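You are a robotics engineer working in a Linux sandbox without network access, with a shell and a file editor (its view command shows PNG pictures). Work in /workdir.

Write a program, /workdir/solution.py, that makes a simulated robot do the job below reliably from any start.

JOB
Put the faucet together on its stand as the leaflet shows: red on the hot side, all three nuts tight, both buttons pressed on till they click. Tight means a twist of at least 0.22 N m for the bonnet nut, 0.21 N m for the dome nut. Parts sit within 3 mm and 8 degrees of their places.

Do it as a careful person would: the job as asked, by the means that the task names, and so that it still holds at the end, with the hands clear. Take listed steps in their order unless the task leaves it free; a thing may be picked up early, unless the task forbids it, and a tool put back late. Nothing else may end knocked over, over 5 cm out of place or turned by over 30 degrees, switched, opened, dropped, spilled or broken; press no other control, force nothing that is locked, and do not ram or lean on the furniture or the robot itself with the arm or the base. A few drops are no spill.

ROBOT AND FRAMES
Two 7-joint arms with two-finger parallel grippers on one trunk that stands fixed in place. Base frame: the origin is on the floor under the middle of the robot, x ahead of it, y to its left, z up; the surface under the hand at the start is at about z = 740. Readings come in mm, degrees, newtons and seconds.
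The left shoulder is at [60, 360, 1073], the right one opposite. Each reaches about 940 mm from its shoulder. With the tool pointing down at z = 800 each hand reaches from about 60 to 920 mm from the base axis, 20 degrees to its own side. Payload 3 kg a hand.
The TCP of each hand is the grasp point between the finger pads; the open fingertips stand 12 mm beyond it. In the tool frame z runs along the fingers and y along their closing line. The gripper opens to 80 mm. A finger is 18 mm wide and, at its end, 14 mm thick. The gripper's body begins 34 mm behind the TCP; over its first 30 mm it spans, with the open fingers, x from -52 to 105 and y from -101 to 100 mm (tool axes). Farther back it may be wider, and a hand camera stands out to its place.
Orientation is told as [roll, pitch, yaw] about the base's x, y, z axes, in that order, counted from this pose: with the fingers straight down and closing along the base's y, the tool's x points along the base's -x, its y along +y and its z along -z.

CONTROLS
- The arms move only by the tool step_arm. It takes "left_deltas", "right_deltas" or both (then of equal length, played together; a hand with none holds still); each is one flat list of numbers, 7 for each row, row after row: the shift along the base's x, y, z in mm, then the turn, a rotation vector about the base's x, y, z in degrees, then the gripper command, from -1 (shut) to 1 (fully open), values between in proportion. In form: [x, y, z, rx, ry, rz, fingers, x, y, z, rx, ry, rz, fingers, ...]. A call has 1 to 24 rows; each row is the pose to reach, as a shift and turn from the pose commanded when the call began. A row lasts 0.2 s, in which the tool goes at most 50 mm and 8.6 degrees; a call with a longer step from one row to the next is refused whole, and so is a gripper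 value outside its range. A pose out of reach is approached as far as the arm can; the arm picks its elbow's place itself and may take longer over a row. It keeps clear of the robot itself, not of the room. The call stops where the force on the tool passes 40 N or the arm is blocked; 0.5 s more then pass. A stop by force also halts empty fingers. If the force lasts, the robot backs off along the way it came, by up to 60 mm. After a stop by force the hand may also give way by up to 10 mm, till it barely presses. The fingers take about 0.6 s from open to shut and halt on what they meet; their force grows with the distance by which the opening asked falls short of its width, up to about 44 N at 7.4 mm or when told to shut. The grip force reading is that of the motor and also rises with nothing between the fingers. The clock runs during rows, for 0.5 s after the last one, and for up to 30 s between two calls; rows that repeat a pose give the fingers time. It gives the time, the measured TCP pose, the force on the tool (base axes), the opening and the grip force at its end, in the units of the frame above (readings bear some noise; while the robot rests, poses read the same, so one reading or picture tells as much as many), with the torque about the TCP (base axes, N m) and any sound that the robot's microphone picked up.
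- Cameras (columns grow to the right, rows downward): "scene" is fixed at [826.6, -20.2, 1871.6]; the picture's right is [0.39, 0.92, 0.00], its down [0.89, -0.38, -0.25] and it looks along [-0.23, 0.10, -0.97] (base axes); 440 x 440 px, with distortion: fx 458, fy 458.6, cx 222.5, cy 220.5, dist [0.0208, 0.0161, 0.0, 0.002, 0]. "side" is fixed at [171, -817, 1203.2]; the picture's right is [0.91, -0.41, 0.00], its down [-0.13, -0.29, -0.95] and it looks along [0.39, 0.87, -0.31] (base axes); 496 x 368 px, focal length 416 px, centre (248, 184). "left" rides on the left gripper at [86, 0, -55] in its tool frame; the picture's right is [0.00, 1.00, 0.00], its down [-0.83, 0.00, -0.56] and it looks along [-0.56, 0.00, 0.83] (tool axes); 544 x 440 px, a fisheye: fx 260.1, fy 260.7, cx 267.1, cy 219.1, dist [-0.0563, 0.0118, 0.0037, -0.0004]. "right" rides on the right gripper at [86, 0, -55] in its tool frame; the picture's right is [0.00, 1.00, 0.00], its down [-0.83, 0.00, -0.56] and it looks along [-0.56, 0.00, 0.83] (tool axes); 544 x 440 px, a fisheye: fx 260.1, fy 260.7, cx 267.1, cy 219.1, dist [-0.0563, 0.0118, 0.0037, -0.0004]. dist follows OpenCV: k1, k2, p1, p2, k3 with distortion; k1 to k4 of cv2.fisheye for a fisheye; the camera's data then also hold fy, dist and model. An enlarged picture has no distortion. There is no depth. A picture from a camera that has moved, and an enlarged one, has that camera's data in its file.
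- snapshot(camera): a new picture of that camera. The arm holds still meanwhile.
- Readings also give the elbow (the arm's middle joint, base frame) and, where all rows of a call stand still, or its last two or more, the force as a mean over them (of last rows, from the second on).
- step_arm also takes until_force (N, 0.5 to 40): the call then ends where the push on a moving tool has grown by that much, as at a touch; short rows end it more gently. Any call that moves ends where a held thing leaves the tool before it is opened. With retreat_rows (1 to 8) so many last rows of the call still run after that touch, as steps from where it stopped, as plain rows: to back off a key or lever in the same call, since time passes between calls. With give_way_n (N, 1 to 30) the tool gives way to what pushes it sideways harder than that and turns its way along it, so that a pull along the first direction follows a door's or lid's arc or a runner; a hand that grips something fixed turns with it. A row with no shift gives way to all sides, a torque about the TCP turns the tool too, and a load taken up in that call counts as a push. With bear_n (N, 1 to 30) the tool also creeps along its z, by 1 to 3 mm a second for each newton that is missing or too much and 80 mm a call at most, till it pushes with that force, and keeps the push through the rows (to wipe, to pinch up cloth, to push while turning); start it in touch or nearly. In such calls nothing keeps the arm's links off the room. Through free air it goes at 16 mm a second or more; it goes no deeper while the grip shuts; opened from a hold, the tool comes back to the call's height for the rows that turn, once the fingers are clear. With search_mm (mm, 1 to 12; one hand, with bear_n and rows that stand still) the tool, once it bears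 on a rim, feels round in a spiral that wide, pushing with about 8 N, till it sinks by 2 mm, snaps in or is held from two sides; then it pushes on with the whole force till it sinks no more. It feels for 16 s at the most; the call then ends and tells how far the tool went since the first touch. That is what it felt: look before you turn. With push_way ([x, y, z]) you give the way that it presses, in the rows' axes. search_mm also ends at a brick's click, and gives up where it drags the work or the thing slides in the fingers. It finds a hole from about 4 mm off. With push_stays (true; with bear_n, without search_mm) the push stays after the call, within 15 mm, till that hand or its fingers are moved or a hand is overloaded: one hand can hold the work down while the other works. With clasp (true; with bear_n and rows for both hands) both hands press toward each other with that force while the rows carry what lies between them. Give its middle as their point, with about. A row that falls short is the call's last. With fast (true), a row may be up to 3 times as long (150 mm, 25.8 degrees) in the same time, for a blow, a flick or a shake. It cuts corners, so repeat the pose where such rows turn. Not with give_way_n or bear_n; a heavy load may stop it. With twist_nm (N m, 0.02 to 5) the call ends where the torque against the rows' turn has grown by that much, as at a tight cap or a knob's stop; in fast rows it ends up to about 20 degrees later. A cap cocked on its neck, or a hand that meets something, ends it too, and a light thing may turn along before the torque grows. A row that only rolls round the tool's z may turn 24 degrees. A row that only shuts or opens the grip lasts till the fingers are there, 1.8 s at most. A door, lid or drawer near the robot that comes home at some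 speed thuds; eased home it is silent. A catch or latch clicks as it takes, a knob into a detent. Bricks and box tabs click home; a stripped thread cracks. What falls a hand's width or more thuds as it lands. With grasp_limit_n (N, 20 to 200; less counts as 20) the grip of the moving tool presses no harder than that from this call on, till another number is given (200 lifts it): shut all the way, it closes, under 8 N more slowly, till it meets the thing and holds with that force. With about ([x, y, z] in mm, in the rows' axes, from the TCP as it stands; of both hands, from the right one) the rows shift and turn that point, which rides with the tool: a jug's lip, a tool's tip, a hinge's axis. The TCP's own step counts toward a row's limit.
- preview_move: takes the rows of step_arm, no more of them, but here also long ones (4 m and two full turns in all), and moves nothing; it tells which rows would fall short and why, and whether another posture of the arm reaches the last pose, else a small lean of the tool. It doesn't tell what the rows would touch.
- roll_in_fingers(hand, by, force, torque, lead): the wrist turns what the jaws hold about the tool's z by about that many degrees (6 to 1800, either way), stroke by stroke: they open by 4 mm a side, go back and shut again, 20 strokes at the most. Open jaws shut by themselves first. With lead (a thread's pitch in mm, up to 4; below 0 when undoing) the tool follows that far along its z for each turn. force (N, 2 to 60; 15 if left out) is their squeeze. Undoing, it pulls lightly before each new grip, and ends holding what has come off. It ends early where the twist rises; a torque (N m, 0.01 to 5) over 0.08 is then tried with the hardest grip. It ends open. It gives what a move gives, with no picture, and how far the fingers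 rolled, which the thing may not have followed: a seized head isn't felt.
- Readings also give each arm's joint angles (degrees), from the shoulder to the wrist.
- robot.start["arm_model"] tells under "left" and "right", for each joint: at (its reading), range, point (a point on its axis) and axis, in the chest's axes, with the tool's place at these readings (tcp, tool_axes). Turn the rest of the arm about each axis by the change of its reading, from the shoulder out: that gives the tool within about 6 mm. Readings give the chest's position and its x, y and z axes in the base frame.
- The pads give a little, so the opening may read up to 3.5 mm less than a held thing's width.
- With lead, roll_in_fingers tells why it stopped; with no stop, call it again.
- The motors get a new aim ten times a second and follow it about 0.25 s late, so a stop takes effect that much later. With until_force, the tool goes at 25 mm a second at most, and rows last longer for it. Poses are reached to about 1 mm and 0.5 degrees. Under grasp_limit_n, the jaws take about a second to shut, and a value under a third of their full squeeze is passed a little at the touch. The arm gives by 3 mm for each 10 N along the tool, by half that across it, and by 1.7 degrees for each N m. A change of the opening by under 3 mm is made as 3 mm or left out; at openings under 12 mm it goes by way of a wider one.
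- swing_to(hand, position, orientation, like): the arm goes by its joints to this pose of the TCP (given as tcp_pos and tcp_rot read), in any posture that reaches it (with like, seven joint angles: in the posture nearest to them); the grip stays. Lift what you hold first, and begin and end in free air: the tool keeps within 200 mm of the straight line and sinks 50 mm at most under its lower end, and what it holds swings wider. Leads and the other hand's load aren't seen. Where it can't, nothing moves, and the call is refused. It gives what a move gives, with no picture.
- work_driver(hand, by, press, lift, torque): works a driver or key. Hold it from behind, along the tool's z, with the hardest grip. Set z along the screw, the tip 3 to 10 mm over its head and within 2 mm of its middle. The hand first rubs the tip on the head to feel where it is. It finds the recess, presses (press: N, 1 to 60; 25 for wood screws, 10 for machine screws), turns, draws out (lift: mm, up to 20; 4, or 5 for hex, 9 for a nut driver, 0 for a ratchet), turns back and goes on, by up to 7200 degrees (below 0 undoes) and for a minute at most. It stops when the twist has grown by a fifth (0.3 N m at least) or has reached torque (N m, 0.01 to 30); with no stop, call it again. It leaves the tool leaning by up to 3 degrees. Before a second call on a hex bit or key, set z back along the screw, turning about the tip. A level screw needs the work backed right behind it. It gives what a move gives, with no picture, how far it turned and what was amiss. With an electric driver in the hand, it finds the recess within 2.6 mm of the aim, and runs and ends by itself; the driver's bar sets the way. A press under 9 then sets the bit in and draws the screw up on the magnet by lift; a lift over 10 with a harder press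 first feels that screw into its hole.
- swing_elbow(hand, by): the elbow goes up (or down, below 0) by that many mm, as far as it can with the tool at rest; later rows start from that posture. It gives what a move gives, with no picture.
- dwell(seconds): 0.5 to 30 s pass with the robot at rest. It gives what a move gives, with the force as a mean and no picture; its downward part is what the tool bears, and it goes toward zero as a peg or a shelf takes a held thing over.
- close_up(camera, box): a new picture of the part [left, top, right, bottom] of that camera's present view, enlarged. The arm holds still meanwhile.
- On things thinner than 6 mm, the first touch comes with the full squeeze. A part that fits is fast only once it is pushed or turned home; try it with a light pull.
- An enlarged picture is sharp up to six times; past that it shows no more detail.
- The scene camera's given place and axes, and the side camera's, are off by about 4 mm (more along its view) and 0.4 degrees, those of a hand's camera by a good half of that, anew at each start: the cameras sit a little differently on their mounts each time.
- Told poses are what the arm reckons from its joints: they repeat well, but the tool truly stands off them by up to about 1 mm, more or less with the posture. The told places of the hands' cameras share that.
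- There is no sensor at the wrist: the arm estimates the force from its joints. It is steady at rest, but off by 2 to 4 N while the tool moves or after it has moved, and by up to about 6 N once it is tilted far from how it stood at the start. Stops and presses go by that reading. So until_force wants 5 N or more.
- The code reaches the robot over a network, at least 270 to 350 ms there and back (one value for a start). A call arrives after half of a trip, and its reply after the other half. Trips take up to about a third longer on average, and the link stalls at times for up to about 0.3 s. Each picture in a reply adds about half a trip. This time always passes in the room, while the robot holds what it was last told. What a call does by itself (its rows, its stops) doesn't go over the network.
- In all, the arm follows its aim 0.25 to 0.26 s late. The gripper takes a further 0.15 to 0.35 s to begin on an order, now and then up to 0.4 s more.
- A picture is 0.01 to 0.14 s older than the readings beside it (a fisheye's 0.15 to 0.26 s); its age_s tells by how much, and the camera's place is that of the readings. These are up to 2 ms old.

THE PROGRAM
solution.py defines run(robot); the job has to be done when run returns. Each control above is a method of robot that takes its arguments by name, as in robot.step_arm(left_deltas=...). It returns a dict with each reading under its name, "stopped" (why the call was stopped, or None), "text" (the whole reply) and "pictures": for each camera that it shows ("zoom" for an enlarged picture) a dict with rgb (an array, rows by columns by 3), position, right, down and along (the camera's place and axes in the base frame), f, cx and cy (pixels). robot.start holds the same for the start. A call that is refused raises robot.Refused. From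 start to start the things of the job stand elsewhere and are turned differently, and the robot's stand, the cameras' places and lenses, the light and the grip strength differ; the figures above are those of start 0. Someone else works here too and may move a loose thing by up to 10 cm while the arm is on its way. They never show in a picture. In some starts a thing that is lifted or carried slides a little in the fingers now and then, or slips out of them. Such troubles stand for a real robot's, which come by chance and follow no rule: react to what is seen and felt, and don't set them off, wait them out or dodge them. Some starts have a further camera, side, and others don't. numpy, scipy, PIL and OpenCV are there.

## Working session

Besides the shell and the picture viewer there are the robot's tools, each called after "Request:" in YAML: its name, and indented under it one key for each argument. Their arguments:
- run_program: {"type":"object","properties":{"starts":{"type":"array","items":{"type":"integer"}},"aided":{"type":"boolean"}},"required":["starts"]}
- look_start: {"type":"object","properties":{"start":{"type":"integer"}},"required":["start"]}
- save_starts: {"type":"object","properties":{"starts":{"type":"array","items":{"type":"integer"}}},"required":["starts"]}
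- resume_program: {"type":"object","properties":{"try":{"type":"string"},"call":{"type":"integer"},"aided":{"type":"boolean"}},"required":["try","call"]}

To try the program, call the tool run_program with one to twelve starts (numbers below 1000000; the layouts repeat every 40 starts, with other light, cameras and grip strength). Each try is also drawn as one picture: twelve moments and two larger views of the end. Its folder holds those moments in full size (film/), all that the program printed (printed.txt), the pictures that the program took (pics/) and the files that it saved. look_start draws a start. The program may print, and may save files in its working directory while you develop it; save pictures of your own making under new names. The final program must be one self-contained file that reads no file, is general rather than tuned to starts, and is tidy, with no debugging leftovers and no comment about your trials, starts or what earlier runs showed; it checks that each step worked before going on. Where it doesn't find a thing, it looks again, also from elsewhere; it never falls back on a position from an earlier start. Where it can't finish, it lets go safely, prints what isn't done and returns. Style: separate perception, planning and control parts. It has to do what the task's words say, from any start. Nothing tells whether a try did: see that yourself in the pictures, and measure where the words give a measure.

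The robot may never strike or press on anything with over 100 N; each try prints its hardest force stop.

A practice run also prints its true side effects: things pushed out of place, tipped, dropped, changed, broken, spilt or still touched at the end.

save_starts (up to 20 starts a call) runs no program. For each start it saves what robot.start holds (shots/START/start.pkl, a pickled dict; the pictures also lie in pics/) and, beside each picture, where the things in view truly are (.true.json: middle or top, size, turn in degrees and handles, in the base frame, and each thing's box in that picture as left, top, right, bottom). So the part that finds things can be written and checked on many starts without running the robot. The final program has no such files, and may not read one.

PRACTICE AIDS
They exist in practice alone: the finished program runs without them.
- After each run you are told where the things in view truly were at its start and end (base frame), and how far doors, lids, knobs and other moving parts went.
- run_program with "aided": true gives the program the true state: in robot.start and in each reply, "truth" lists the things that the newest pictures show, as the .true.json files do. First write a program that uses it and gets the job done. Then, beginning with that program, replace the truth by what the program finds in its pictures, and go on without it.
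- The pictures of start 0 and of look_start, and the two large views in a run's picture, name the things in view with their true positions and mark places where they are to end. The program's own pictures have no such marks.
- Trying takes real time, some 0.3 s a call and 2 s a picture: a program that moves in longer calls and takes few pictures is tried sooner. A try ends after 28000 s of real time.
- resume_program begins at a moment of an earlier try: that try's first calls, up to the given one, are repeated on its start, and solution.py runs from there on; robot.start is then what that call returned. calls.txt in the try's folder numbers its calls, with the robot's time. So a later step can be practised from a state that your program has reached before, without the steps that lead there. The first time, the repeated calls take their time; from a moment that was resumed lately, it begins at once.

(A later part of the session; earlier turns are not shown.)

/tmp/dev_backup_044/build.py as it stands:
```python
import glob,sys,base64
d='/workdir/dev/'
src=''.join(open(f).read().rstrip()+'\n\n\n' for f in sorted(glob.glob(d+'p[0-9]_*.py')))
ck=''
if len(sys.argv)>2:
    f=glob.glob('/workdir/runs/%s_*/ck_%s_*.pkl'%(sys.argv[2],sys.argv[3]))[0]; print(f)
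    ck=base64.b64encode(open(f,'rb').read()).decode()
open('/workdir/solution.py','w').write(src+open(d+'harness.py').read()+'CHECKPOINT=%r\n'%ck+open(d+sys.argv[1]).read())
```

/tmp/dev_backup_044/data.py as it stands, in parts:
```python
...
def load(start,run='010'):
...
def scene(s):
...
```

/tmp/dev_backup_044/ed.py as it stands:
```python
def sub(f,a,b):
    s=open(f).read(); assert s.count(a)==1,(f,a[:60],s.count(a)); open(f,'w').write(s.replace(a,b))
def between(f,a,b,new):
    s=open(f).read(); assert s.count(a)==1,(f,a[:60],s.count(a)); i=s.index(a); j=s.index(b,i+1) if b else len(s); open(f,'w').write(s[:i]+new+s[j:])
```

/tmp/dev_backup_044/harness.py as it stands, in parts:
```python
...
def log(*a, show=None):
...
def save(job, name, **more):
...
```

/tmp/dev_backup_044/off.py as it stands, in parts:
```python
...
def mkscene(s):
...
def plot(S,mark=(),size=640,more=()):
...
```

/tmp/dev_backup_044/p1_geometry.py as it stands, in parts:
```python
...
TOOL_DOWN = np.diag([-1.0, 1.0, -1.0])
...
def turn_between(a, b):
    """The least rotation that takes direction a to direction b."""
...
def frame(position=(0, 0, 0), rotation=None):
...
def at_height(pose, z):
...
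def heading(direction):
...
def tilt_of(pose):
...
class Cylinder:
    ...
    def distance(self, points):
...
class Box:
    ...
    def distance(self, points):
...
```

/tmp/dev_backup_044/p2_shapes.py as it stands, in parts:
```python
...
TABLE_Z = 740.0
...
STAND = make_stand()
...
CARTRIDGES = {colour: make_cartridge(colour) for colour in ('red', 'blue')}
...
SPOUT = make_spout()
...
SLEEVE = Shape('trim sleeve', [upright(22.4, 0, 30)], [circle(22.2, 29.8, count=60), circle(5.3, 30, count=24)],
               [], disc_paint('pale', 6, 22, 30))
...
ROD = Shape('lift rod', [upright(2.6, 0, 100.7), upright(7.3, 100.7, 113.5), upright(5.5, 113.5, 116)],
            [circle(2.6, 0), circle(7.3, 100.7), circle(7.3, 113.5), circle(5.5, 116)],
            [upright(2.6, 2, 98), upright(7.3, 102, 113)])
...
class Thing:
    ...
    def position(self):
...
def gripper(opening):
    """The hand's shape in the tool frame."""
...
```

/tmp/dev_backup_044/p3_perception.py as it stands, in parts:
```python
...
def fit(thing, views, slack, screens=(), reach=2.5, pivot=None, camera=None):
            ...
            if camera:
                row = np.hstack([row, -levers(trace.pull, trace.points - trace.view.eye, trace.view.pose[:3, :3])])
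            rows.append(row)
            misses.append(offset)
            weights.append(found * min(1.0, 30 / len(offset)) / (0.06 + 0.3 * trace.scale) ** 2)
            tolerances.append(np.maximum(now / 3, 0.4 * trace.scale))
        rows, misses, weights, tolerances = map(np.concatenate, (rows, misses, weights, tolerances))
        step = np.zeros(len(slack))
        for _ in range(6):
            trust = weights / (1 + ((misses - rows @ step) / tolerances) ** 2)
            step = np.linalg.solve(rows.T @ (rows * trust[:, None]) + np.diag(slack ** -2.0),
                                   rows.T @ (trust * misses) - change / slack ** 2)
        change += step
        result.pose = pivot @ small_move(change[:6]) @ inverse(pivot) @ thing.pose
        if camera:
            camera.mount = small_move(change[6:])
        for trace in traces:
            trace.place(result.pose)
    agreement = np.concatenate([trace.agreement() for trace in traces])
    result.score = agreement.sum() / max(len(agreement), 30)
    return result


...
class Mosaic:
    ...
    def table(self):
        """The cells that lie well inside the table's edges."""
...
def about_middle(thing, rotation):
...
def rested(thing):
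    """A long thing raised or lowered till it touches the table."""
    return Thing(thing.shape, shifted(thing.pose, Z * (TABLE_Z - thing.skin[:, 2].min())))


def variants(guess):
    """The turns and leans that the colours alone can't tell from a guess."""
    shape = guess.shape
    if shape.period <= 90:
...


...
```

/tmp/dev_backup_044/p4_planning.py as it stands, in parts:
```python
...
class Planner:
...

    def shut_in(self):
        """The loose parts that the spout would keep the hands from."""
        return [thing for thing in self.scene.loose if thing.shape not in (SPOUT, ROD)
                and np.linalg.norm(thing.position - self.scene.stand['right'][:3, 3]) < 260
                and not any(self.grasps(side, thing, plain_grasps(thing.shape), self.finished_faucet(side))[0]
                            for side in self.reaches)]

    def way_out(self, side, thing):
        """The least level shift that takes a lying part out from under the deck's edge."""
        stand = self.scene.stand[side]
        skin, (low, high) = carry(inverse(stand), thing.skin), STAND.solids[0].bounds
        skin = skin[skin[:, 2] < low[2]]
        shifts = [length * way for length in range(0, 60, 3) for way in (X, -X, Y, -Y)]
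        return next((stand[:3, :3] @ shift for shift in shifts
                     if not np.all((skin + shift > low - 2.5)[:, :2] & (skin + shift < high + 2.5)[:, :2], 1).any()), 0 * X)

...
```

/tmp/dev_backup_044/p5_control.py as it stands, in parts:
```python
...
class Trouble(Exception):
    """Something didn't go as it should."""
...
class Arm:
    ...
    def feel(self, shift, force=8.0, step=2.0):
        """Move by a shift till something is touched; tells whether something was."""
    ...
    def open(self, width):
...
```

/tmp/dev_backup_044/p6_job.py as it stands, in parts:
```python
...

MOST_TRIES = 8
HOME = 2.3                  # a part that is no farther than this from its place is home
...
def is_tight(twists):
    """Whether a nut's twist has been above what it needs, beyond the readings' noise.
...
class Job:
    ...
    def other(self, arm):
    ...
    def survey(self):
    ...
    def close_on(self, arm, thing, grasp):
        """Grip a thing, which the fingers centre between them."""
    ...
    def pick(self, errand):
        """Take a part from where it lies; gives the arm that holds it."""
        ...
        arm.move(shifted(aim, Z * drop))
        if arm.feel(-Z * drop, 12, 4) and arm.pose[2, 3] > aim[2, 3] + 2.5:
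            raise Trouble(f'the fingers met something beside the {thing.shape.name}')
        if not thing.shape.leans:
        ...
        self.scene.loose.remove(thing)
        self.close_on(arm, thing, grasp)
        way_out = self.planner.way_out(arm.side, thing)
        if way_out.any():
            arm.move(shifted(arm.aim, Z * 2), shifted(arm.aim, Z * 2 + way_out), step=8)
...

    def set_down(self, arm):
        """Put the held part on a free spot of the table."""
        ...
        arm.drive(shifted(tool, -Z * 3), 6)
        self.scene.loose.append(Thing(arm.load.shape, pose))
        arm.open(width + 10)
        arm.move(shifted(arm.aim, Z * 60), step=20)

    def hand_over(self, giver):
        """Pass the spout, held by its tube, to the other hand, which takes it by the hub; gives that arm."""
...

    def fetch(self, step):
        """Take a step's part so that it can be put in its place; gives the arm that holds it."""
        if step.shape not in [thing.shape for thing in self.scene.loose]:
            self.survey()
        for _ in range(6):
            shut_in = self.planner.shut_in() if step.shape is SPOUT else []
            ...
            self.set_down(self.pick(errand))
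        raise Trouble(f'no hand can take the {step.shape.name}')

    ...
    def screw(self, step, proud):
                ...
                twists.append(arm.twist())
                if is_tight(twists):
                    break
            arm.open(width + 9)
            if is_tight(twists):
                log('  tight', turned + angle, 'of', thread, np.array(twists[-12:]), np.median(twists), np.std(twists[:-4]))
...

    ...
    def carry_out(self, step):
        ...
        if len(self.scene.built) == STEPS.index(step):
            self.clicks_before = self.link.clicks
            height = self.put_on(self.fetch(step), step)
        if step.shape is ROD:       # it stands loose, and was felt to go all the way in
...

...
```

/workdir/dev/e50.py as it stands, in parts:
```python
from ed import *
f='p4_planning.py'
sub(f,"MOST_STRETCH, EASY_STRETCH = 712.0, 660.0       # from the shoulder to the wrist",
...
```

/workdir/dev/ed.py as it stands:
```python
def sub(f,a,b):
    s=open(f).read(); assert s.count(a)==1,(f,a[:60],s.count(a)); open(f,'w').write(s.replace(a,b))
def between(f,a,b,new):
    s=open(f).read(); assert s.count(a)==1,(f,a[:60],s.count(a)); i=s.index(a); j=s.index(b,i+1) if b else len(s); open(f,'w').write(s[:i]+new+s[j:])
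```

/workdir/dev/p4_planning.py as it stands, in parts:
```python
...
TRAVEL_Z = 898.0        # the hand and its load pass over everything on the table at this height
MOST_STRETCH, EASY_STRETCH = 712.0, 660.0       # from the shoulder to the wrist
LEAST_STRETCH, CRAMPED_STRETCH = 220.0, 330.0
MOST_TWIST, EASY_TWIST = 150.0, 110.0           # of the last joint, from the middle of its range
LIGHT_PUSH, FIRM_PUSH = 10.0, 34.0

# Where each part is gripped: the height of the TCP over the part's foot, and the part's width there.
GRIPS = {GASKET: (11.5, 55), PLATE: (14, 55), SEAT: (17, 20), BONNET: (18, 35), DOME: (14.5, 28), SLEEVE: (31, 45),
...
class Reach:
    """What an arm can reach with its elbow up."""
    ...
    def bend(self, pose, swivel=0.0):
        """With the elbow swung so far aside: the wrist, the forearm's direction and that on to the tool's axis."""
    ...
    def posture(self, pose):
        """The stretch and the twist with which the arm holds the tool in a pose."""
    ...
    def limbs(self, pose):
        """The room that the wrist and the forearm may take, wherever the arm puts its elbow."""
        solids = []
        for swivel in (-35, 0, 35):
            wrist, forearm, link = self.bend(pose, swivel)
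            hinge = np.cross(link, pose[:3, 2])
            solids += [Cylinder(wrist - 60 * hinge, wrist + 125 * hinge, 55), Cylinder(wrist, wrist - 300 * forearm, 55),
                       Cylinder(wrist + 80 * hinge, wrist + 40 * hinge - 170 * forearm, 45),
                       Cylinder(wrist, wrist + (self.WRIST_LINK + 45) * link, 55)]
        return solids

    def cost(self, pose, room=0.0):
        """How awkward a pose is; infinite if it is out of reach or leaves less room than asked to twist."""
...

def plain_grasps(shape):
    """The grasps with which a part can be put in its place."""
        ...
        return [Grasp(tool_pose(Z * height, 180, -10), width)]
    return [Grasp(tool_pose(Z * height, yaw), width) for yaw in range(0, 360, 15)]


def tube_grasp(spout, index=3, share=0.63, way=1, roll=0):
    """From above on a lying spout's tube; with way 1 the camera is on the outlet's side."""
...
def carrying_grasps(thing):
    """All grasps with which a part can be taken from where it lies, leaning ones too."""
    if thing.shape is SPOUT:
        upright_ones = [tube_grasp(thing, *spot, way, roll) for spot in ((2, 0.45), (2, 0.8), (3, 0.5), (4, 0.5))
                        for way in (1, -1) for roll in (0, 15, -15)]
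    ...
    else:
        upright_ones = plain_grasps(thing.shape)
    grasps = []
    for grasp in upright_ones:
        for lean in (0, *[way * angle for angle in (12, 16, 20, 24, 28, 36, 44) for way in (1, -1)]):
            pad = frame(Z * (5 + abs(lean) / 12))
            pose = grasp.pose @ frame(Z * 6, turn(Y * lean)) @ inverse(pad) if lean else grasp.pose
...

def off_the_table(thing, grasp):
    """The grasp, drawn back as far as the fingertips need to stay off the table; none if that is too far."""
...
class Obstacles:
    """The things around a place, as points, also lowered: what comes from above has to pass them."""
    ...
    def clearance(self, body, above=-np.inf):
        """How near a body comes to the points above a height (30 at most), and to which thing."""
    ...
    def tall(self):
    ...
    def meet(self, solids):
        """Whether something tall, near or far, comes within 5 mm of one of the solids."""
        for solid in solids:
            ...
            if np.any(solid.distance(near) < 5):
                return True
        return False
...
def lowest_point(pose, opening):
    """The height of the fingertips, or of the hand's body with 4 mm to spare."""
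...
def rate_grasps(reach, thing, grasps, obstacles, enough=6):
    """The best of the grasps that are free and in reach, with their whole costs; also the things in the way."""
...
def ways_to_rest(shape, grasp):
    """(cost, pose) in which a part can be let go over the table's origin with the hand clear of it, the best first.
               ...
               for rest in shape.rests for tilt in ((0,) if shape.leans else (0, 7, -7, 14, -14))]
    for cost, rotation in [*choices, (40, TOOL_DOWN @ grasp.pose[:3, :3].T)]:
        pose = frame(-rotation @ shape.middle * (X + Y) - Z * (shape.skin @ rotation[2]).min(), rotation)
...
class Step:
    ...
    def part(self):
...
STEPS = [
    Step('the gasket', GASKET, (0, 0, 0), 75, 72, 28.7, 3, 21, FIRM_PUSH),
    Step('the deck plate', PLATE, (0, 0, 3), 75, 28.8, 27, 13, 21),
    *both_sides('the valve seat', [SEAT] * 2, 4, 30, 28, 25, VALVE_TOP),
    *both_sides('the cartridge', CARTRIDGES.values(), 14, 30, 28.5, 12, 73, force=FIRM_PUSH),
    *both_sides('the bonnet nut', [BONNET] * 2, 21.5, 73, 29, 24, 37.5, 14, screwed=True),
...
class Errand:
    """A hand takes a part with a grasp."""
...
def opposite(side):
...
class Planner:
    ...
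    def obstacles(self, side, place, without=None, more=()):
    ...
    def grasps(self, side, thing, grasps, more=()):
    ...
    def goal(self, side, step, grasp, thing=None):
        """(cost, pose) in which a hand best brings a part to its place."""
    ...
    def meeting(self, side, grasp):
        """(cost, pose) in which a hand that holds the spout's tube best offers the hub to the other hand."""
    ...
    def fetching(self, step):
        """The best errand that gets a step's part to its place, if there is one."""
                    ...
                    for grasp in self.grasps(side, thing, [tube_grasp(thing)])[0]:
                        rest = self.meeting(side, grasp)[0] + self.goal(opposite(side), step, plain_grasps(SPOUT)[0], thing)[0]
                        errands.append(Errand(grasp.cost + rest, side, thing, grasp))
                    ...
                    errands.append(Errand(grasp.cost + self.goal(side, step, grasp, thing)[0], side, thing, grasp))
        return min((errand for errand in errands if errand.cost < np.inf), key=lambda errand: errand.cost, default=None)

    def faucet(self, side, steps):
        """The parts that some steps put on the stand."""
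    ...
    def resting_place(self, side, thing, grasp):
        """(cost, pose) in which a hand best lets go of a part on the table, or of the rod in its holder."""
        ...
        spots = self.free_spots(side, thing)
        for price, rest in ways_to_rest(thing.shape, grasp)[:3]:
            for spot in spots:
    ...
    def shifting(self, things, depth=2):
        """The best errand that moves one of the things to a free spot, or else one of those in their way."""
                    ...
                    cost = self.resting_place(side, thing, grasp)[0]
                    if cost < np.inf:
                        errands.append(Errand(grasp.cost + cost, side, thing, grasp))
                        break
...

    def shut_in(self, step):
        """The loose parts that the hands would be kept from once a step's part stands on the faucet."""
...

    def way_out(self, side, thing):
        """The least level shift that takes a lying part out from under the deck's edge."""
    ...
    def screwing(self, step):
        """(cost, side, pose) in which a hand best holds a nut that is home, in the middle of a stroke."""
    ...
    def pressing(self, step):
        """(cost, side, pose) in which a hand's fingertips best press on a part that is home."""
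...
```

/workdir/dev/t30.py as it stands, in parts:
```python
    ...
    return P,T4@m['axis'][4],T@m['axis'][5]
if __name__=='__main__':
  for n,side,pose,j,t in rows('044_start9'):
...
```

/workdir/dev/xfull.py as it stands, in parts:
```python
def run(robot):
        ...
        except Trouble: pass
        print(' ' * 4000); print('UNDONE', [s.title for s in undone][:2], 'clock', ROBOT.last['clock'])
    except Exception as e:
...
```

```bash
cd /workdir/dev; cat > e51.py <<'EOF'
from ed import *
f='p4_planning.py'
between(f,'    def shut_in(self, step):','    def way_out(self, side, thing):','''    def shut_in(self):
        """The loose parts that no hand could fetch when their turn comes, with the faucet as it will then be."""
        order, things = [step.shape for step in STEPS], []
        for thing in self.scene.loose:
            index = order.index(thing.shape)
            later = [other for other in self.scene.loose if other is not thing and order.index(other.shape) >= index]
            for side, reach in self.reaches.items():
                then = [Thing(STAND, self.scene.stand[side]), *self.faucet(side, STEPS[:index]), *self.scene.furniture]
                if rate_grasps(reach, thing, fetching_grasps(thing), Obstacles(then + later, thing.position), 1)[0]:
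                    break
            else:
                things.append(thing)
        return things

''')
sub(f,'''def off_the_table(thing, grasp):''','''def fetching_grasps(thing):
    """The grasps with which a part can be taken on its way to the faucet."""
    if thing.shape is SPOUT:
        return [tube_grasp(thing)]
    return carrying_grasps(thing) if thing.shape is ROD else plain_grasps(thing.shape)


def off_the_table(thing, grasp):''')
between(f,'''                if thing.shape is SPOUT:
                    for grasp in self.grasps(side, thing, [tube_grasp(thing)])[0]:''','        return min((errand for errand in errands if errand.cost < np.inf)','''                grasps = self.grasps(side, thing, fetching_grasps(thing))[0]
                for grasp in grasps if thing.shape.leans or thing.shape is ROD else grasps[:1]:
                    if thing.shape is SPOUT:
                        rest = self.meeting(side, grasp)[0] + self.goal(opposite(side), step, plain_grasps(SPOUT)[0])[0]
                    else:
                        rest = self.goal(side, step, grasp, thing)[0]
                    errands.append(Errand(grasp.cost + rest, side, thing, grasp))
''')
sub(f,"self.goal(opposite(side), step, plain_grasps(SPOUT)[0])[0]","self.goal(opposite(side), step, plain_grasps(SPOUT)[0], thing)[0]")
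sub(f,'''                    if cost < np.inf:
                        errands.append(Errand(grasp.cost + cost, side, thing, grasp))''','''                    if cost < MAKESHIFT:
                        errands.append(Errand(grasp.cost + cost, side, thing, grasp))''')
sub(f,"[*choices, (40, TOOL_DOWN","[*choices, (MAKESHIFT, TOOL_DOWN")
sub(f,"LIGHT_PUSH, FIRM_PUSH = 10.0, 34.0\n","LIGHT_PUSH, FIRM_PUSH = 10.0, 34.0\nMAKESHIFT = 60.0        # the cost of letting go of a part so that it may tip over\n")
sub(f,"ways_to_rest(thing.shape, grasp)[:3]:","ways_to_rest(thing.shape, grasp):")
f='p3_perception.py'
sub(f,'''def variants(guess):''','''def at_rest(thing):
    """A thing as it will lie once it is let go on the table, if that can be told."""
    for rest in thing.shape.rests:
        up = thing.pose[:3, :3] @ rest[2, :3]
        if up[2] > 0.95:
            return [rested(about_middle(thing, turn_between(up, Z)))]
    return []


def variants(guess):''')
sub(f,'"""A long thing raised or lowered till it touches the table."""','"""A thing raised or lowered till it touches the table."""')
f='p6_job.py'
sub(f,"MOST_TRIES = 8","MOST_TRIES = 12")
sub(f,"        self.scene.loose.append(Thing(arm.load.shape, pose))\n","        part = Thing(arm.load.shape, pose)\n        self.scene.loose += [part] if part.shape is ROD and pose[2, 3] > TABLE_Z + 8 else at_rest(part)\n")
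between(f,'''        if step.shape not in [thing.shape for thing in self.scene.loose]:
            self.survey()
        for _ in range(6):''','        raise Trouble(f\'no hand can take the','''        for _ in range(6):
            if step.shape not in [thing.shape for thing in self.scene.loose]:
                self.survey()
            errand = self.planner.fetching(step)
            if errand:
                arm = self.pick(errand)
                return self.hand_over(arm) if step.shape is SPOUT else arm
            errand = self.planner.shifting([thing for thing in self.scene.loose if thing.shape is step.shape])
            if errand is None:
                break
            self.set_down(self.pick(errand))
''')
sub(f,'''    def fetch(self, step):''','''    def make_room(self):
        """Shift the parts that the growing faucet would keep the hands from."""
        things = self.planner.shut_in()
        log('shut in', *things)
        for _ in range(8):
            errand = self.planner.shifting([thing for thing in things if thing in self.scene.loose])
            if errand is None:
                return
            self.set_down(self.pick(errand))

    def fetch(self, step):''')
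sub(f,'''            self.clicks_before = self.link.clicks
''','''            if step.shape in (CARTRIDGES['red'], SPOUT):
                self.make_room()
            self.clicks_before = self.link.clicks
''')
sub(f,'''        if arm.feel(-Z * drop, 12, 4) and arm.pose[2, 3] > aim[2, 3] + 2.5:
            raise''','''        self.planner.failures.append(aim)       # till the grip has worked
        if arm.feel(-Z * drop, 12, 4) and arm.pose[2, 3] > aim[2, 3] + 2.5:
            raise''')
sub(f,'''        self.close_on(arm, thing, grasp)
        way_out''','''        self.close_on(arm, thing, grasp)
        self.planner.failures.pop()
        way_out''')
sub(f,'''                if is_tight(twists):
                    break
            arm.open(width + 9)
            if is_tight(twists):''','''                tight = len(twists) > 4 and is_tight(twists[:-2])       # two more steps for good measure
                if tight:
                    break
            arm.open(width + 9)
            if tight:''')
sub('xfull.py',"ROBOT.last['clock']","job.link.readings['clock']")
EOF
python e51.py; cat lib.py | head -20; cat > t16.py <<'EOF'
from off import *
import time,sys
def desc(e):
    tool=e.thing.pose@e.grasp.pose
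    return '%s %s c%.1f y%.0f l%.0f'%(e.thing.shape.name,e.side[0],e.cost,heading(-tool[:3,0]),180-tilt_of(tool))
def sim(s):
    S,P=mkscene(s); out=[]; t0=time.time()
    def shift(e,tag='shift'):
        c,pose=P.resting_place(e.side,e.thing,e.grasp); out.append('%s(%s ->%s)'%(tag,desc(e),pose[:2,3].round())); S.loose.remove(e.thing); S.loose+=at_rest(Thing(e.thing.shape,pose))
    for step in STEPS:
        ok=False
        if step.shape in (CARTRIDGES['red'],SPOUT):
            th=P.shut_in()
            for _ in range(8):
                e=P.shifting([t for t in th if t in S.loose])
                if e is None: break
                shift(e,'pre%d'%STEPS.index(step))
        for _ in range(6):
            e=P.fetching(step)
            if e: ok=True; break
            e=P.shifting([x for x in S.loose if x.shape is step.shape])
            if e is None: break
            shift(e)
        if not ok:
            out.append('FAIL '+step.title); S.loose.remove(next(x for x in S.loose if x.shape is step.shape))
        else:
            S.loose.remove(e.thing)
            if e.cost>9: out.append('hard(%s)'%desc(e))
        S.built.append(step.part)
        if P.pressing(step)[0]>8 or step.screwed and P.screwing(step)[0]>9: out.append('nopress(%s)'%step.title)
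    return '%d %s %.0fs %s'%(s,S.stand['left'][:2,3].round(),time.time()-t0,'; '.join(out))
if __name__=='__main__':
    from multiprocessing import Pool
    for r in Pool(4).imap(sim,list(map(int,sys.argv[1:]))): print(r,flush=True)
EOF
nproc; python -c "
import pickle; print(list(pickle.load(open('scenes.pkl','rb')).keys()))"
```

```text
import glob,os
_d=os.path.dirname(os.path.abspath(__file__))
for _f in sorted(glob.glob(_d+'/p[0-9]_*.py')): exec(compile(open(_f).read(),_f,'exec'))
2
[4, 5, 9, 11, 14, 16, 17, 18, 19, 0]
```

```bash
cd /workdir/dev; sed -i 's/Pool(4)/Pool(2)/' t16.py; export OMP_NUM_THREADS=1 OPENBLAS_NUM_THREADS=1; timeout 560 python t16.py 9 4 5 11 14 16 17 18 19 0 2>&1 | tail -30
```

```text
9 [ 626. -100.] 32s shift(gasket l c3.7 y-88 l0 ->[448. 342.]); shift(deck plate l c4.6 y4 l5 ->[447. 339.]); shift(valve seat r c9.3 y0 l20 ->[410.  40.]); pre4(red cartridge r c4.7 y45 l28 ->[410.  40.])
4 [626. -50.] 27s shift(deck plate l c8.4 y-15 l16 ->[411.  97.]); hard(valve seat r c9.9 y165 l0); pre4(trim sleeve r c6.9 y-0 l24 ->[410.  20.])
5 [625.   0.] 30s pre4(spout r c2.2 y81 l2 ->[ 479. -200.]); pre4(red button r c5.6 y-0 l20 ->[450.  60.]); pre4(red cartridge l c6.7 y-15 l28 ->[ 490. -100.])
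11 [625.  -0.] 38s shift(gasket l c3.5 y-85 l0 ->[447. 299.]); shift(deck plate l c6.5 y-85 l16 ->[447. 300.]); shift(valve seat l c4.9 y180 l12 ->[430.   0.]); pre4(red cartridge l c5.3 y-30 l28 ->[430.  -0.]); pre4(spout r c7.1 y121 l14 ->[539. 220.])
14 [625.  99.] 23s shift(deck plate l c3.1 y14 l20 ->[ 407. -240.]); shift(valve seat l c4.9 y-15 l16 ->[490. -20.]); pre4(spout r c5.0 y-10 l10 ->[ 459. -220.])
16 [677.  49.] 28s shift(deck plate l c12.6 y-5 l28 ->[ 409. -137.]); shift(valve seat l c5.2 y180 l20 ->[450.   0.]); pre4(blue button r c5.8 y30 l28 ->[450.   0.]); hard(spout l c11.3 y-151 l3); FAIL the trim sleeve on the cold side
17 [625.  98.] 32s shift(deck plate l c4.8 y5 l5 ->[409. 283.]); pre4(trim sleeve l c1.4 y-75 l0 ->[410.  60.]); pre4(handle l c5.4 y-35 l20 ->[450. 180.]); pre4(red button r c7.5 y30 l28 ->[490.  20.])
18 [626.  -0.] 37s shift(deck plate r c6.1 y70 l20 ->[412. 358.]); pre4(bonnet nut l c4.0 y-7 l16 ->[410.  -0.]); pre4(dome nut r c11.5 y15 l24 ->[470.  80.]); pre4(spout r c11.8 y29 l14 ->[403. 412.])
19 [623. 100.] 25s pre4(spout l c4.3 y-153 l15 ->[482. 227.]); pre4(trim sleeve r c6.3 y15 l28 ->[450.  20.])
0 [624.  50.] 69s pre4(spout l c3.6 y-124 l8 ->[ 423. -208.]); pre4(red button l c3.6 y-30 l0 ->[490. -60.]); pre4(dome nut l c1.8 y-15 l0 ->[490. 220.]); pre4(bonnet nut l c4.6 y-20 l24 ->[410. -20.])
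```

```bash
cd /workdir/dev; cat > t31.py <<'EOF'
from off import *
S,P=mkscene(16)
print(S.stand['left'][:3,3],heading(S.stand['left'][:,0]))
for t in S.loose+S.furniture: print(t.shape.name,t.position.round())
sl=[t for t in S.loose if t.shape is SLEEVE]
print([ (t.shape.name,t.position.round()) for t in P.shut_in()])
for t in sl:
  for side in ('left','right'):
    r=P.reaches[side]; ob=P.obstacles(side,t.position,t); out=[]
    for g in carrying_grasps(t):
        tool=t.pose@g.pose; c=max(r.cost(tool),r.cost(at_height(tool,928)))
        if c<np.inf:
            cl,b=ob.clearance(Thing(gripper(g.width+5),tool)); out.append((round(heading(-tool[:3,0])),round(180-tilt_of(tool)),round(c,1),round(cl,1),b and b.shape.name,ob.meet(r.limbs(tool)),round(lowest_point(tool,g.width+5)-740)))
    print(t.position.round(),side,len(out),out[:14])
Image.fromarray(plot(S,sl)).save('/tmp/p.png')
EOF
python t31.py
```

```text
[677.28  48.84 790.  ] -0.36950674641896597
gasket [671. 332. 758.]
lift rod [ 885. -166.  752.]
handle [ 741. -351.  740.]
blue cartridge [768. 455. 740.]
deck plate [915. 370. 739.]
handle [ 575. -196.  740.]
bonnet nut [452. 237. 740.]
blue button [ 879. -236.  740.]
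red cartridge [581. 418. 740.]
bonnet nut [589. 197. 740.]
spout [755. 108. 754.]
trim sleeve [ 641. -244.  740.]
trim sleeve [883.  21. 740.]
red button [577. -92. 740.]
valve seat [494.  -8. 740.]
dome nut [575. -29. 740.]
valve seat [806.  55. 740.]
leaflet [948.  59. 742.]
rack [720. 334. 740.]
rod holder [ 832. -150.  740.]
[('deck plate', array([915., 370., 739.])), ('blue button', array([ 879., -236.,  740.])), ('trim sleeve', array([883.,  21., 740.])), ('valve seat', array([806.,  55., 740.]))]
[ 641. -244.  740.] left 62 [(0, 24, np.float64(4.5), np.float64(29.6), 'handle', False, 17), (0, 28, np.float64(4.1), np.float64(26.1), 'handle', False, 17), (0, 36, np.float64(3.6), np.float64(21.7), 'handle', False, 2), (0, 44, np.float64(3.7), np.float64(18.6), 'handle', False, -15), (15, 44, np.float64(5.6), np.float64(14.7), 'handle', False, -15), (75, 44, np.float64(6.3), np.float64(13.4), 'handle', True, 16), (135, 16, np.float64(5.7), 30.0, None, False, 17), (135, 20, np.float64(5.1), 30.0, None, False, 17), (135, 24, np.float64(4.6), np.float64(26.9), 'handle', False, 17), (135, 28, np.float64(4.1), np.float64(22.3), 'handle', False, 17), (135, 36, np.float64(3.3), np.float64(12.7), 'handle', False, 16), (135, 44, np.float64(2.9), np.float64(2.8), 'handle', False, 16), (150, 16, np.float64(4.9), 30.0, None, False, 17), (150, 20, np.float64(4.2), 30.0, None, False, 17)]
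[ 641. -244.  740.] right 291 [(0, 0, np.float64(1.1), 30.0, None, False, 19), (0, 12, np.float64(1.2), 30.0, None, False, 17), (0, 12, np.float64(1.1), 30.0, None, False, 17), (0, 16, np.float64(1.2), 30.0, None, False, 17), (0, 16, np.float64(1.1), 30.0, None, False, 17), (0, 20, np.float64(1.3), 30.0, None, False, 17), (0, 20, np.float64(1.1), 30.0, None, False, 17), (0, 24, np.float64(1.3), 30.0, None, False, 17), (0, 24, np.float64(1.1), np.float64(29.6), 'handle', False, 17), (0, 28, np.float64(1.3), 30.0, None, False, 17), (0, 28, np.float64(1.1), np.float64(26.1), 'handle', False, 17), (0, 36, np.float64(1.4), 30.0, None, False, 16), (0, 36, np.float64(1.0), np.float64(21.7), 'handle', False, 2), (0, 44, np.float64(2.7), 30.0, None, False, 16)]
[883.  21. 740.] left 4 [(150, 44, np.float64(6.8), np.float64(16.8), 'valve seat', True, 16), (165, 44, np.float64(5.2), np.float64(16.8), 'valve seat', True, 16), (-30, 44, np.float64(4.3), np.float64(3.0), 'valve seat', True, -15), (-15, 44, np.float64(4.4), np.float64(3.4), 'valve seat', True, -15)]
[883.  21. 740.] right 0 []
```

View /tmp/p.png

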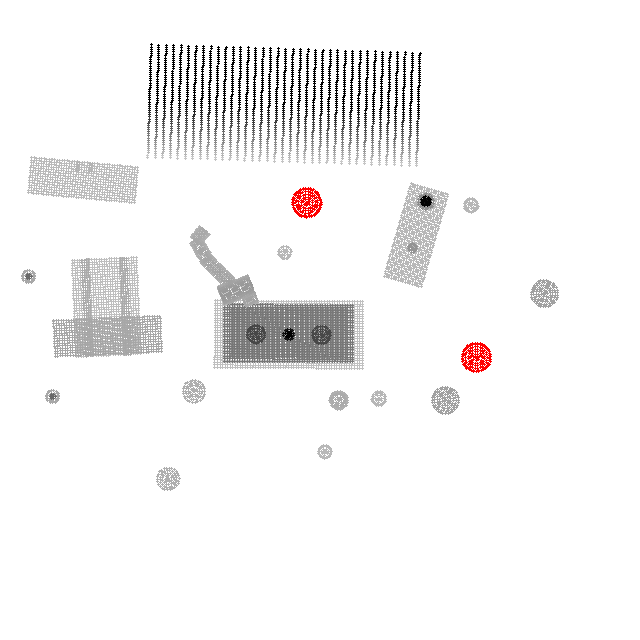

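```bash
cd /workdir/dev; cat > t32.py <<'EOF'
from off import *
import json
for d in sorted(glob.glob('/workdir/shots/*'),key=lambda d:int(d.split('/')[-1])):
    st=pickle.load(open(d+'/start.pkl','rb')); T={}
    for f in glob.glob(d+'/pics/*.true.json'):
        j=json.load(open(f)); j=j if isinstance(j,list) else j.get('things',j)
        for t in j: T[(t['name'],tuple(np.round(t['centre'])))]=t
    sh=[Reach(st,s).shoulder for s in ('left','right')]
    L=sorted([(round(min(np.linalg.norm(np.array(t['centre'])-s) for s in sh)),t['name'][-12:],int(t['centre'][0]),int(t['centre'][1])) for t in T.values() if 'leaflet' not in t['name']],reverse=True)
    print(d.split('/')[-1],np.round(st['chest position']),L[:4])
print(t)
EOF
python t32.py
```

```text
0 [   0.   -0. 1073.] [(874, 'bonnet nut', 830, 103), (837, 'lift rod', 815, -111), (779, 'faucet spout', 720, 98), (757, 'trim sleeve', 747, -335)]
1 [   0.    0. 1073.] [(906, 'index button', 904, -385), (844, 'valve seat', 777, -58), (843, 'deck plate', 762, 22), (836, 'bonnet nut', 789, 110)]
2 [   0.    0. 1073.] [(876, 'index button', 831, -105), (827, 'trim sleeve', 823, -388), (794, 'ue cartridge', 711, 20), (791, 'lift rod', 803, -289)]
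3 [   0.   -0. 1073.] [(879, 'trim sleeve', 873, -466), (846, 'ed cartridge', 785, -47), (828, 'lift rod', 827, -191), (821, 'trim sleeve', 739, 24)]
4 [  -0.    0. 1073.] [(911, 'trim sleeve', 910, -434), (855, 'deck plate', 818, 123), (836, 'trim sleeve', 832, -401), (812, 'valve seat', 715, 9)]
5 [  -0.   -0. 1073.] [(906, 'ed cartridge', 910, 284), (885, 'index button', 881, -392), (836, 'ue cartridge', 792, 94), (836, 'trim sleeve', 832, -321)]
6 [  -0.   -0. 1073.] [(861, 'index button', 827, -146), (814, 'faucet spout', 746, 59), (773, 'index button', 712, -107), (770, 'deck gasket', 761, 311)]
7 [   0.   -0. 1073.] [(853, 'ue cartridge', 803, 69), (845, 'bonnet nut', 827, 214), (844, 'aucet handle', 831, -482), (844, 'aucet handle', 783, -65)]
8 [   0.    0. 1073.] [(819, 'index button', 810, -357), (809, 'ue cartridge', 736, -36), (807, 'lift rod', 810, -220), (804, 'valve seat', 721, 40)]
9 [   0.    0. 1073.] [(908, 'valve seat', 845, -43), (872, 'ed cartridge', 798, -8), (854, 'index button', 849, -356), (854, 'aucet handle', 809, -104)]
10 [   0.   -0. 1073.] [(898, 'ed cartridge', 905, 338), (894, 'trim sleeve', 832, -41), (886, 'faucet spout', 857, 141), (855, 'aucet handle', 852, -341)]
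11 [   0.   -0. 1073.] [(900, 'faucet spout', 899, -422), (887, 'ed cartridge', 844, 76), (852, 'lift rod', 819, -76), (843, 'deck plate', 840, 294)]
12 [   0.    0. 1073.] [(919, 'aucet handle', 920, -318), (873, 'trim sleeve', 812, 50), (870, 'lift rod', 864, -155), (857, 'ue cartridge', 829, 131)]
13 [  -0.    0. 1073.] [(901, 'valve seat', 868, 135), (856, 'aucet handle', 833, -179), (812, 'deck plate', 730, -38), (800, 'trim sleeve', 793, -334)]
14 [   0.   -0. 1073.] [(875, 'faucet spout', 854, -179), (868, 'valve seat', 821, 102), (829, 'deck plate', 817, 476), (821, 'trim sleeve', 762, 78)]
15 [   0.    0. 1073.] [(851, 'ed cartridge', 799, -65), (817, 'index button', 807, -395), (804, 'bonnet nut', 721, 37), (778, 'trim sleeve', 749, -187)]
16 [   0.   -0. 1073.] [(942, 'trim sleeve', 881, 23), (918, 'deck plate', 918, 368), (889, 'index button', 877, -234), (884, 'lift rod', 881, -163)]
17 [   0.    0. 1073.] [(907, 'index button', 896, -230), (879, 'aucet handle', 809, 31), (856, 'deck plate', 850, 459), (828, 'ue cartridge', 801, 147)]
18 [  -0.   -0. 1073.] [(865, 'deck plate', 792, -36), (857, 'bonnet nut', 818, 126), (804, 'lift rod', 800, -188), (803, 'trim sleeve', 797, -339)]
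19 [   0.    0. 1073.] [(898, 'trim sleeve', 885, -205), (856, 'index button', 828, -172), (854, 'bonnet nut', 832, 192), (846, 'faucet spout', 776, 43)]
{'name': 'blue index button', 'centre': [828.0, -172.0, 745.0], 'size': [22.0, 22.0, 11.0], 'yaw': 67.0, 'tilt': 0, 'foot_top_z': [740.0, 751.0], 'box': [110, 264, 118, 273]}
```

```bash
cd /workdir/dev; cat > e52.py <<'EOF'
from ed import *
f='p4_planning.py'
sub(f,"MOST_STRETCH, EASY_STRETCH = 712.0, 660.0 ","MOST_STRETCH, EASY_STRETCH = 716.0, 660.0 ")
sub(f,"Cylinder(wrist - 60 * hinge, wrist + 125 * hinge, 55), Cylinder(wrist, wrist - 300 * forearm, 55),","Cylinder(wrist - 50 * hinge, wrist + 130 * hinge, 51), Cylinder(wrist, wrist - 300 * forearm, 52),")
sub(f,"Cylinder(wrist, wrist + (self.WRIST_LINK + 45) * link, 55)]","Cylinder(wrist, wrist + (self.WRIST_LINK + 45) * link, 52)]")
sub(f,'''        for lean in (0, *[way * angle for angle in (12, 16, 20, 24, 28, 36, 44) for way in (1, -1)]):
            pad = frame(Z * (5 + abs(lean) / 12))''','''        for lean in (0, *[way * angle for angle in range(12, 45, 4) for way in (1, -1)]):
            pad = frame((np.sign(lean) * -3 * (abs(lean) > 30), 0, 5 + abs(lean) / 12))''')
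EOF
python e52.py; python - <<'EOF'
from off import *
S,P=mkscene(16); t=[t for t in S.loose if t.shape is SLEEVE][1]; t.pose[:2,3]=(881,23)
for g in carrying_grasps(t)[:19]:
    p=g.pose; print(round(heading(-p[:3,0])),round(180-tilt_of(p)),p[:3,3].round(1),p[:3,2].round(2))
for g in P.grasps('left',t,carrying_grasps(t))[0]:
    tool=t.pose@g.pose; print(g.cost,round(heading(-tool[:3,0])),round(180-tilt_of(tool)),P.reaches['left'].posture(tool),P.reaches['left'].bend(tool)[0])
EOF
```

```text
0 0 [ 0.  0. 31.] [ 0.  0. -1.]
0 12 [ 1.2  0.  30.9] [-0.21  0.   -0.98]
0 12 [-1.2  0.  30.9] [ 0.21  0.   -0.98]
0 16 [ 1.7  0.  31.1] [-0.28  0.   -0.96]
0 16 [-1.7  0.  31.1] [ 0.28  0.   -0.96]
0 20 [ 2.3  0.  31.3] [-0.34  0.   -0.94]
0 20 [-2.3  0.  31.3] [ 0.34  0.   -0.94]
0 24 [ 2.8  0.  31.4] [-0.41  0.   -0.91]
0 24 [-2.8  0.  31.4] [ 0.41  0.   -0.91]
0 28 [ 3.4  0.  31.5] [-0.47  0.   -0.88]
0 28 [-3.4  0.  31.5] [ 0.47  0.   -0.88]
0 32 [ 1.5  0.  33.1] [-0.53  0.   -0.85]
0 32 [-1.5  0.  33.1] [ 0.53  0.   -0.85]
0 36 [ 2.3  0.  33.2] [-0.59  0.   -0.81]
0 36 [-2.3  0.  33.2] [ 0.59  0.   -0.81]
0 40 [ 3.1  0.  33.3] [-0.64  0.   -0.77]
0 40 [-3.1  0.  33.3] [ 0.64  0.   -0.77]
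0 44 [ 3.9  0.  33.3] [-0.69  0.   -0.72]
0 44 [-3.9  0.  33.3] [ 0.69  0.   -0.72]
```

```bash
cd /workdir/dev; sed -i 's/np.sign(lean) \* -3 \* (abs(lean) > 30)/np.sign(lean) * 3 * (abs(lean) > 30)/' p4_planning.py; python - <<'EOF'
from off import *
S,P=mkscene(16); t=[t for t in S.loose if t.shape is SLEEVE][1]; t.pose[:2,3]=(881,23)
r=P.reaches['left']; ob=P.obstacles('left',t.position,t)
for g in carrying_grasps(t):
    tool=t.pose@g.pose; s,tw=r.posture(tool)
    if s<718:
        cl,b=ob.clearance(Thing(gripper(g.width+5),tool))
        print(round(heading(-tool[:3,0])),round(180-tilt_of(tool)),g.pose[:3,3].round(1),round(s),round(tw),r.bend(tool)[0].round(),round(cl,1),b and b.shape.name,[round(x.distance(ob.tall).min()) for x in r.limbs(tool)],round(lowest_point(tool,g.width+5)-740))
EOF
```

```text
0 40 [-7.7  0.  29.5] 714 81 [686.  74. 882.] 8.6 stand [-28, 0, 51, -3, -24, 1, 56, -5, -18, 2, 62, -7] -8
0 44 [-8.2  0.  29.2] 710 85 [680.  79. 871.] 8.6 stand [-29, 0, 47, -18, -27, 1, 51, -18, -23, 3, 56, -20] -17
135 40 [-5.4  5.4 29.5] 714 -171 [706. 124. 882.] 20.8 valve seat [4, 16, 31, 36, 7, 15, 35, 36, 13, 15, 38, 37] 14
135 44 [-5.8  5.8 29.2] 710 -175 [699. 124. 871.] 16.0 valve seat [-1, 5, 19, 30, 3, 4, 22, 31, 3, 3, 24, 31] 14
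150 36 [-6.2  3.6 29.7] 713 -147 [700. 107. 887.] 25.0 valve seat [-7, 4, 46, 18, -1, 10, 49, 17, 5, 15, 53, 18] 15
150 40 [-6.6  3.8 29.5] 709 -148 [692. 109. 873.] 19.9 valve seat [-7, 3, 33, 6, -3, 2, 36, 8, 1, 2, 39, 9] 14
150 44 [-7.1  4.1 29.2] 706 -150 [685. 110. 859.] 14.7 valve seat [-13, -6, 20, 1, -13, -6, 22, 2, -13, -5, 25, 4] 14
165 36 [-6.9  1.8 29.7] 713 -124 [694.  91. 886.] 25.0 valve seat [-15, -1, 48, 6, -9, 1, 54, 3, -3, 3, 60, 2] 15
165 40 [-7.4  2.  29.5] 709 -122 [687.  95. 873.] 19.9 valve seat [-13, 2, 42, -8, -9, 3, 46, -8, -5, 3, 51, -6] 14
165 44 [-7.9  2.1 29.2] 706 -120 [681. 100. 859.] 14.7 valve seat [-15, -5, 36, -13, -15, -5, 39, -11, -16, -5, 43, -9] 14
180 40 [-7.7  0.  29.5] 714 -99 [686.  74. 882.] 21.3 valve seat [-28, 0, 51, -3, -24, 1, 56, -5, -18, 2, 62, -7] 14
180 44 [-8.2  0.  29.2] 710 -95 [680.  79. 871.] 16.5 valve seat [-29, 0, 47, -18, -27, 1, 51, -18, -23, 3, 56, -20] 14
-45 40 [-5.4  5.4 29.5] 714 9 [706. 124. 882.] 0.2 spout [4, 16, 31, 36, 7, 15, 35, 36, 13, 15, 38, 37] -8
-45 44 [-5.8  5.8 29.2] 710 5 [699. 124. 871.] -0.9 spout [-1, 5, 19, 30, 3, 4, 22, 31, 3, 3, 24, 31] -17
-30 36 [-6.2  3.6 29.7] 713 33 [700. 107. 887.] 3.1 spout [-7, 4, 46, 18, -1, 10, 49, 17, 5, 15, 53, 18] 0
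-30 40 [-6.6  3.8 29.5] 709 32 [692. 109. 873.] -0.5 spout [-7, 3, 33, 6, -3, 2, 36, 8, 1, 2, 39, 9] -8
-30 44 [-7.1  4.1 29.2] 706 30 [685. 110. 859.] 0.2 spout [-13, -6, 20, 1, -13, -6, 22, 2, -13, -5, 25, 4] -17
-15 36 [-6.9  1.8 29.7] 713 56 [694.  91. 886.] 10.1 stand [-15, -1, 48, 6, -9, 1, 54, 3, -3, 3, 60, 2] 0
-15 40 [-7.4  2.  29.5] 709 58 [687.  95. 873.] 9.5 stand [-13, 2, 42, -8, -9, 3, 46, -8, -5, 3, 51, -6] -8
-15 44 [-7.9  2.1 29.2] 706 60 [681. 100. 859.] 5.3 valve seat [-15, -5, 36, -13, -15, -5, 39, -11, -16, -5, 43, -9] -17
```

```bash
cd /workdir/dev; cat > e53.py <<'EOF'
from ed import *
f='p4_planning.py'
sub(f,"def plain_grasps(shape):","def plain_grasps(shape, spacing=15.0):")
sub(f,"for yaw in range(0, 360, 15)]\n\n\ndef tube_grasp","for yaw in np.arange(0, 360, spacing)]\n\n\ndef tube_grasp")
sub(f,"        upright_ones = plain_grasps(thing.shape)\n","        upright_ones = plain_grasps(thing.shape, 7.5)\n")
sub(f,"Cylinder(wrist - 50 * hinge, wrist + 130 * hinge, 51)","Cylinder(wrist - 45 * hinge, wrist + 130 * hinge, 50)")
sub(f,"MOST_TWIST, EASY_TWIST = 150.0, 110.0 ","MOST_TWIST, EASY_TWIST = 152.0, 110.0 ")
EOF
python e53.py; export OMP_NUM_THREADS=1 OPENBLAS_NUM_THREADS=1; python - <<'EOF'
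from off import *
import t16,off,time
S,P=mkscene(16); t=[t for t in S.loose if t.shape is SLEEVE][1]; t.pose[:2,3]=(881,23)
t0=time.time(); g,b=P.grasps('left',t,carrying_grasps(t)); print(time.time()-t0,[x.shape.name for x in b])
for g in g:
    tool=t.pose@g.pose; print(g.cost,round(heading(-tool[:3,0])),round(180-tilt_of(tool)),P.reaches['left'].posture(tool),P.reaches['left'].bend(tool)[0])
t16.mkscene=lambda s:(S,P); print(t16.sim(16))
EOF
```

```text
0.8946676254272461 ['spout', 'spout', 'spout', 'spout', 'spout', 'spout']
16 [677.  49.] 40s shift(deck plate l c12.4 y-5 l28 ->[ 409. -137.]); shift(valve seat l c5.2 y180 l20 ->[450.   0.]); pre4(blue button r c5.7 y30 l28 ->[450.   0.]); pre4(spout l c3.4 y-135 l3 ->[ 459. -180.]); FAIL the trim sleeve on the cold side
```

```bash
cd /workdir/dev; export OMP_NUM_THREADS=1 OPENBLAS_NUM_THREADS=1; python - <<'EOF'
from off import *
S,P=mkscene(16); t=[t for t in S.loose if t.shape is SLEEVE][1]; t.pose[:2,3]=(881,23)
S.loose=[t]
r=P.reaches['left']; ob=P.obstacles('left',t.position,t)
for g in carrying_grasps(t):
    tool=t.pose@g.pose; s,tw=r.posture(tool)
    if s<720 and abs(tw)<165 and min(x.distance(ob.tall).min() for x in r.limbs(tool))>-6:
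        cl,b=ob.clearance(Thing(gripper(g.width+5),tool))
        print(round(heading(-tool[:3,0])),round(180-tilt_of(tool)),round(s,1),round(tw),np.round(r.posture(at_height(tool,928))),r.bend(tool)[0].round(),round(cl,1),b and b.shape.name,[round(x.distance(ob.tall).min()) for x in r.limbs(tool)],round(lowest_point(tool,g.width+5)-740,1))
EOF
```

```text
142 36 714.9 -158 [ 691. -157.] [706. 114. 889.] 30.0 None [3, 14, 43, 29, 8, 19, 47, 29, 15, 20, 51, 30] 14.7
142 40 710.6 -161 [ 684. -159.] [698. 116. 877.] 30.0 None [0, 8, 31, 20, 5, 7, 33, 21, 8, 7, 36, 22] 14.5
150 32 718.5 -146 [ 697. -145.] [709. 104. 900.] 30.0 None [-3, 9, 52, 31, 6, 16, 60, 29, 17, 23, 68, 29] 15.0
150 36 713.0 -147 [ 689. -146.] [700. 107. 887.] 30.0 None [-3, 4, 46, 18, 4, 10, 49, 17, 10, 15, 53, 18] 14.7
150 40 709.0 -148 [ 681. -147.] [692. 109. 873.] 30.0 None [-3, 3, 33, 6, 2, 2, 36, 8, 3, 2, 39, 9] 14.5
157 36 712.4 -135 [ 688. -135.] [696.  99. 885.] 30.0 None [-6, 0, 46, 10, 1, 3, 52, 8, 7, 9, 58, 8] 14.7
157 40 708.4 -135 [ 681. -135.] [689. 102. 871.] 30.0 None [-4, 1, 39, -4, 1, 1, 42, -2, 1, 1, 45, 1] 14.5
-53 40 718.7 1 [695.   2.] [717. 136. 888.] 30.0 None [20, 26, 35, 52, 27, 25, 39, 53, 27, 27, 48, 53] -8.4
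-53 44 714.9 -4 [689.  -2.] [710. 136. 878.] 30.0 None [16, 17, 24, 45, 18, 16, 28, 43, 18, 16, 31, 42] -16.7
-45 36 718.2 13 [696.  14.] [714. 123. 893.] 30.0 None [10, 24, 43, 43, 18, 26, 48, 42, 26, 27, 54, 44] 0.1
-45 40 713.7 9 [688.  11.] [706. 124. 882.] 30.0 None [8, 16, 31, 36, 12, 15, 35, 36, 17, 15, 38, 37] -8.4
-45 44 710.2 5 [682.   7.] [699. 124. 871.] 30.0 None [4, 5, 19, 30, 4, 4, 22, 31, 4, 3, 24, 31] -16.7
-38 36 714.9 22 [691.  23.] [706. 114. 889.] 29.7 stand [3, 14, 43, 29, 8, 19, 47, 29, 15, 20, 51, 30] 0.1
-38 40 710.6 19 [684.  21.] [698. 116. 877.] 29.2 stand [0, 8, 31, 20, 5, 7, 33, 21, 8, 7, 36, 22] -8.4
-30 32 718.5 34 [697.  35.] [709. 104. 900.] 21.9 stand [-3, 9, 52, 31, 6, 16, 60, 29, 17, 23, 68, 29] 8.6
-30 36 713.0 33 [689.  34.] [700. 107. 887.] 20.9 stand [-3, 4, 46, 18, 4, 10, 49, 17, 10, 15, 53, 18] 0.1
-30 40 709.0 32 [681.  33.] [692. 109. 873.] 20.3 stand [-3, 3, 33, 6, 2, 2, 36, 8, 3, 2, 39, 9] -8.4
-23 36 712.4 45 [688.  45.] [696.  99. 885.] 14.2 stand [-6, 0, 46, 10, 1, 3, 52, 8, 7, 9, 58, 8] 0.1
-23 40 708.4 45 [681.  45.] [689. 102. 871.] 13.6 stand [-4, 1, 39, -4, 1, 1, 42, -2, 1, 1, 45, 1] -8.4
```

```bash
cd /workdir/dev; cat > e54.py <<'EOF'
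from ed import *
f='p4_planning.py'
sub(f,"for swivel in (-35, 0, 35):","for swivel in (-32, 0, 32):")
between(f,'''        """Whether something tall, near or far, comes within 5 mm''','''                return True''','''        """Whether something tall, near or far, touches one of the solids."""
        for solid in solids:
            low, high = solid.bounds
            near = self.tall[np.all((self.tall > low - 2) & (self.tall < high + 2), 1)]
            if np.any(solid.distance(near) < 2):
''')
sub(f,"Cylinder(wrist - 45 * hinge, wrist + 130 * hinge, 50)","Cylinder(wrist - 45 * hinge, wrist + 130 * hinge, 50), Cylinder(wrist + 40 * hinge, wrist + 130 * hinge, 56)")
sub(f,", Cylinder(wrist, wrist - 300 * forearm, 52),",",\n                       Cylinder(wrist, wrist - 300 * forearm, 52),")
sub(f,"Cylinder(wrist - 45 * hinge, wrist + 130 * hinge, 50), ","Cylinder(wrist - 45 * hinge, wrist + 40 * hinge, 50),\n                       ")
EOF
python e54.py; export OMP_NUM_THREADS=1 OPENBLAS_NUM_THREADS=1; python - <<'EOF'
from off import *
import t16,off,time
S,P=mkscene(16); t=[t for t in S.loose if t.shape is SLEEVE][1]; t.pose[:2,3]=(881,23)
t16.mkscene=lambda s:(S,P); print(t16.sim(16))
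S,P=mkscene(9); print(t16.sim(9))
EOF
python build.py xfull.py; python smoke.py | tail -3
```

```text
16 [677.  49.] 36s shift(deck plate l c12.4 y-5 l28 ->[ 409. -137.]); shift(valve seat l c5.2 y180 l20 ->[450.   0.]); pre4(blue button r c5.7 y30 l28 ->[450.   0.]); pre4(trim sleeve l c12.4 y-38 l36 ->[450. 120.]); hard(spout l c11.0 y-151 l3)
9 [ 626. -100.] 35s shift(gasket l c3.7 y-88 l0 ->[448. 342.]); shift(deck plate l c4.5 y4 l5 ->[447. 339.]); shift(valve seat r c8.4 y-8 l20 ->[410.  40.]); pre4(red cartridge r c4.6 y37 l24 ->[410.  40.])
2 step_arm l rows1 [0.0, 0.0, 0.0, 0.0, 0.0, 0.0, 0.0] {'until_force': 5.0, 'fast': True} -> [498.3, 264.7, 1145.9] [0.0, 0.0, 0.0] F[0.0, 0.0, 0.0] o80.0 j[5, -20, 7, 129, 2, 71, 10] x
3 swing_to l rows0 [] {'hand': 'left', 'like': [1.0, 2.0]} -> [498.3, 264.7, 1145.9] [0.0, 0.0, 0.0] F[0.0, 0.0, 0.0] o80.0 j[5, -20, 7, 129, 2, 71, 10] x
```

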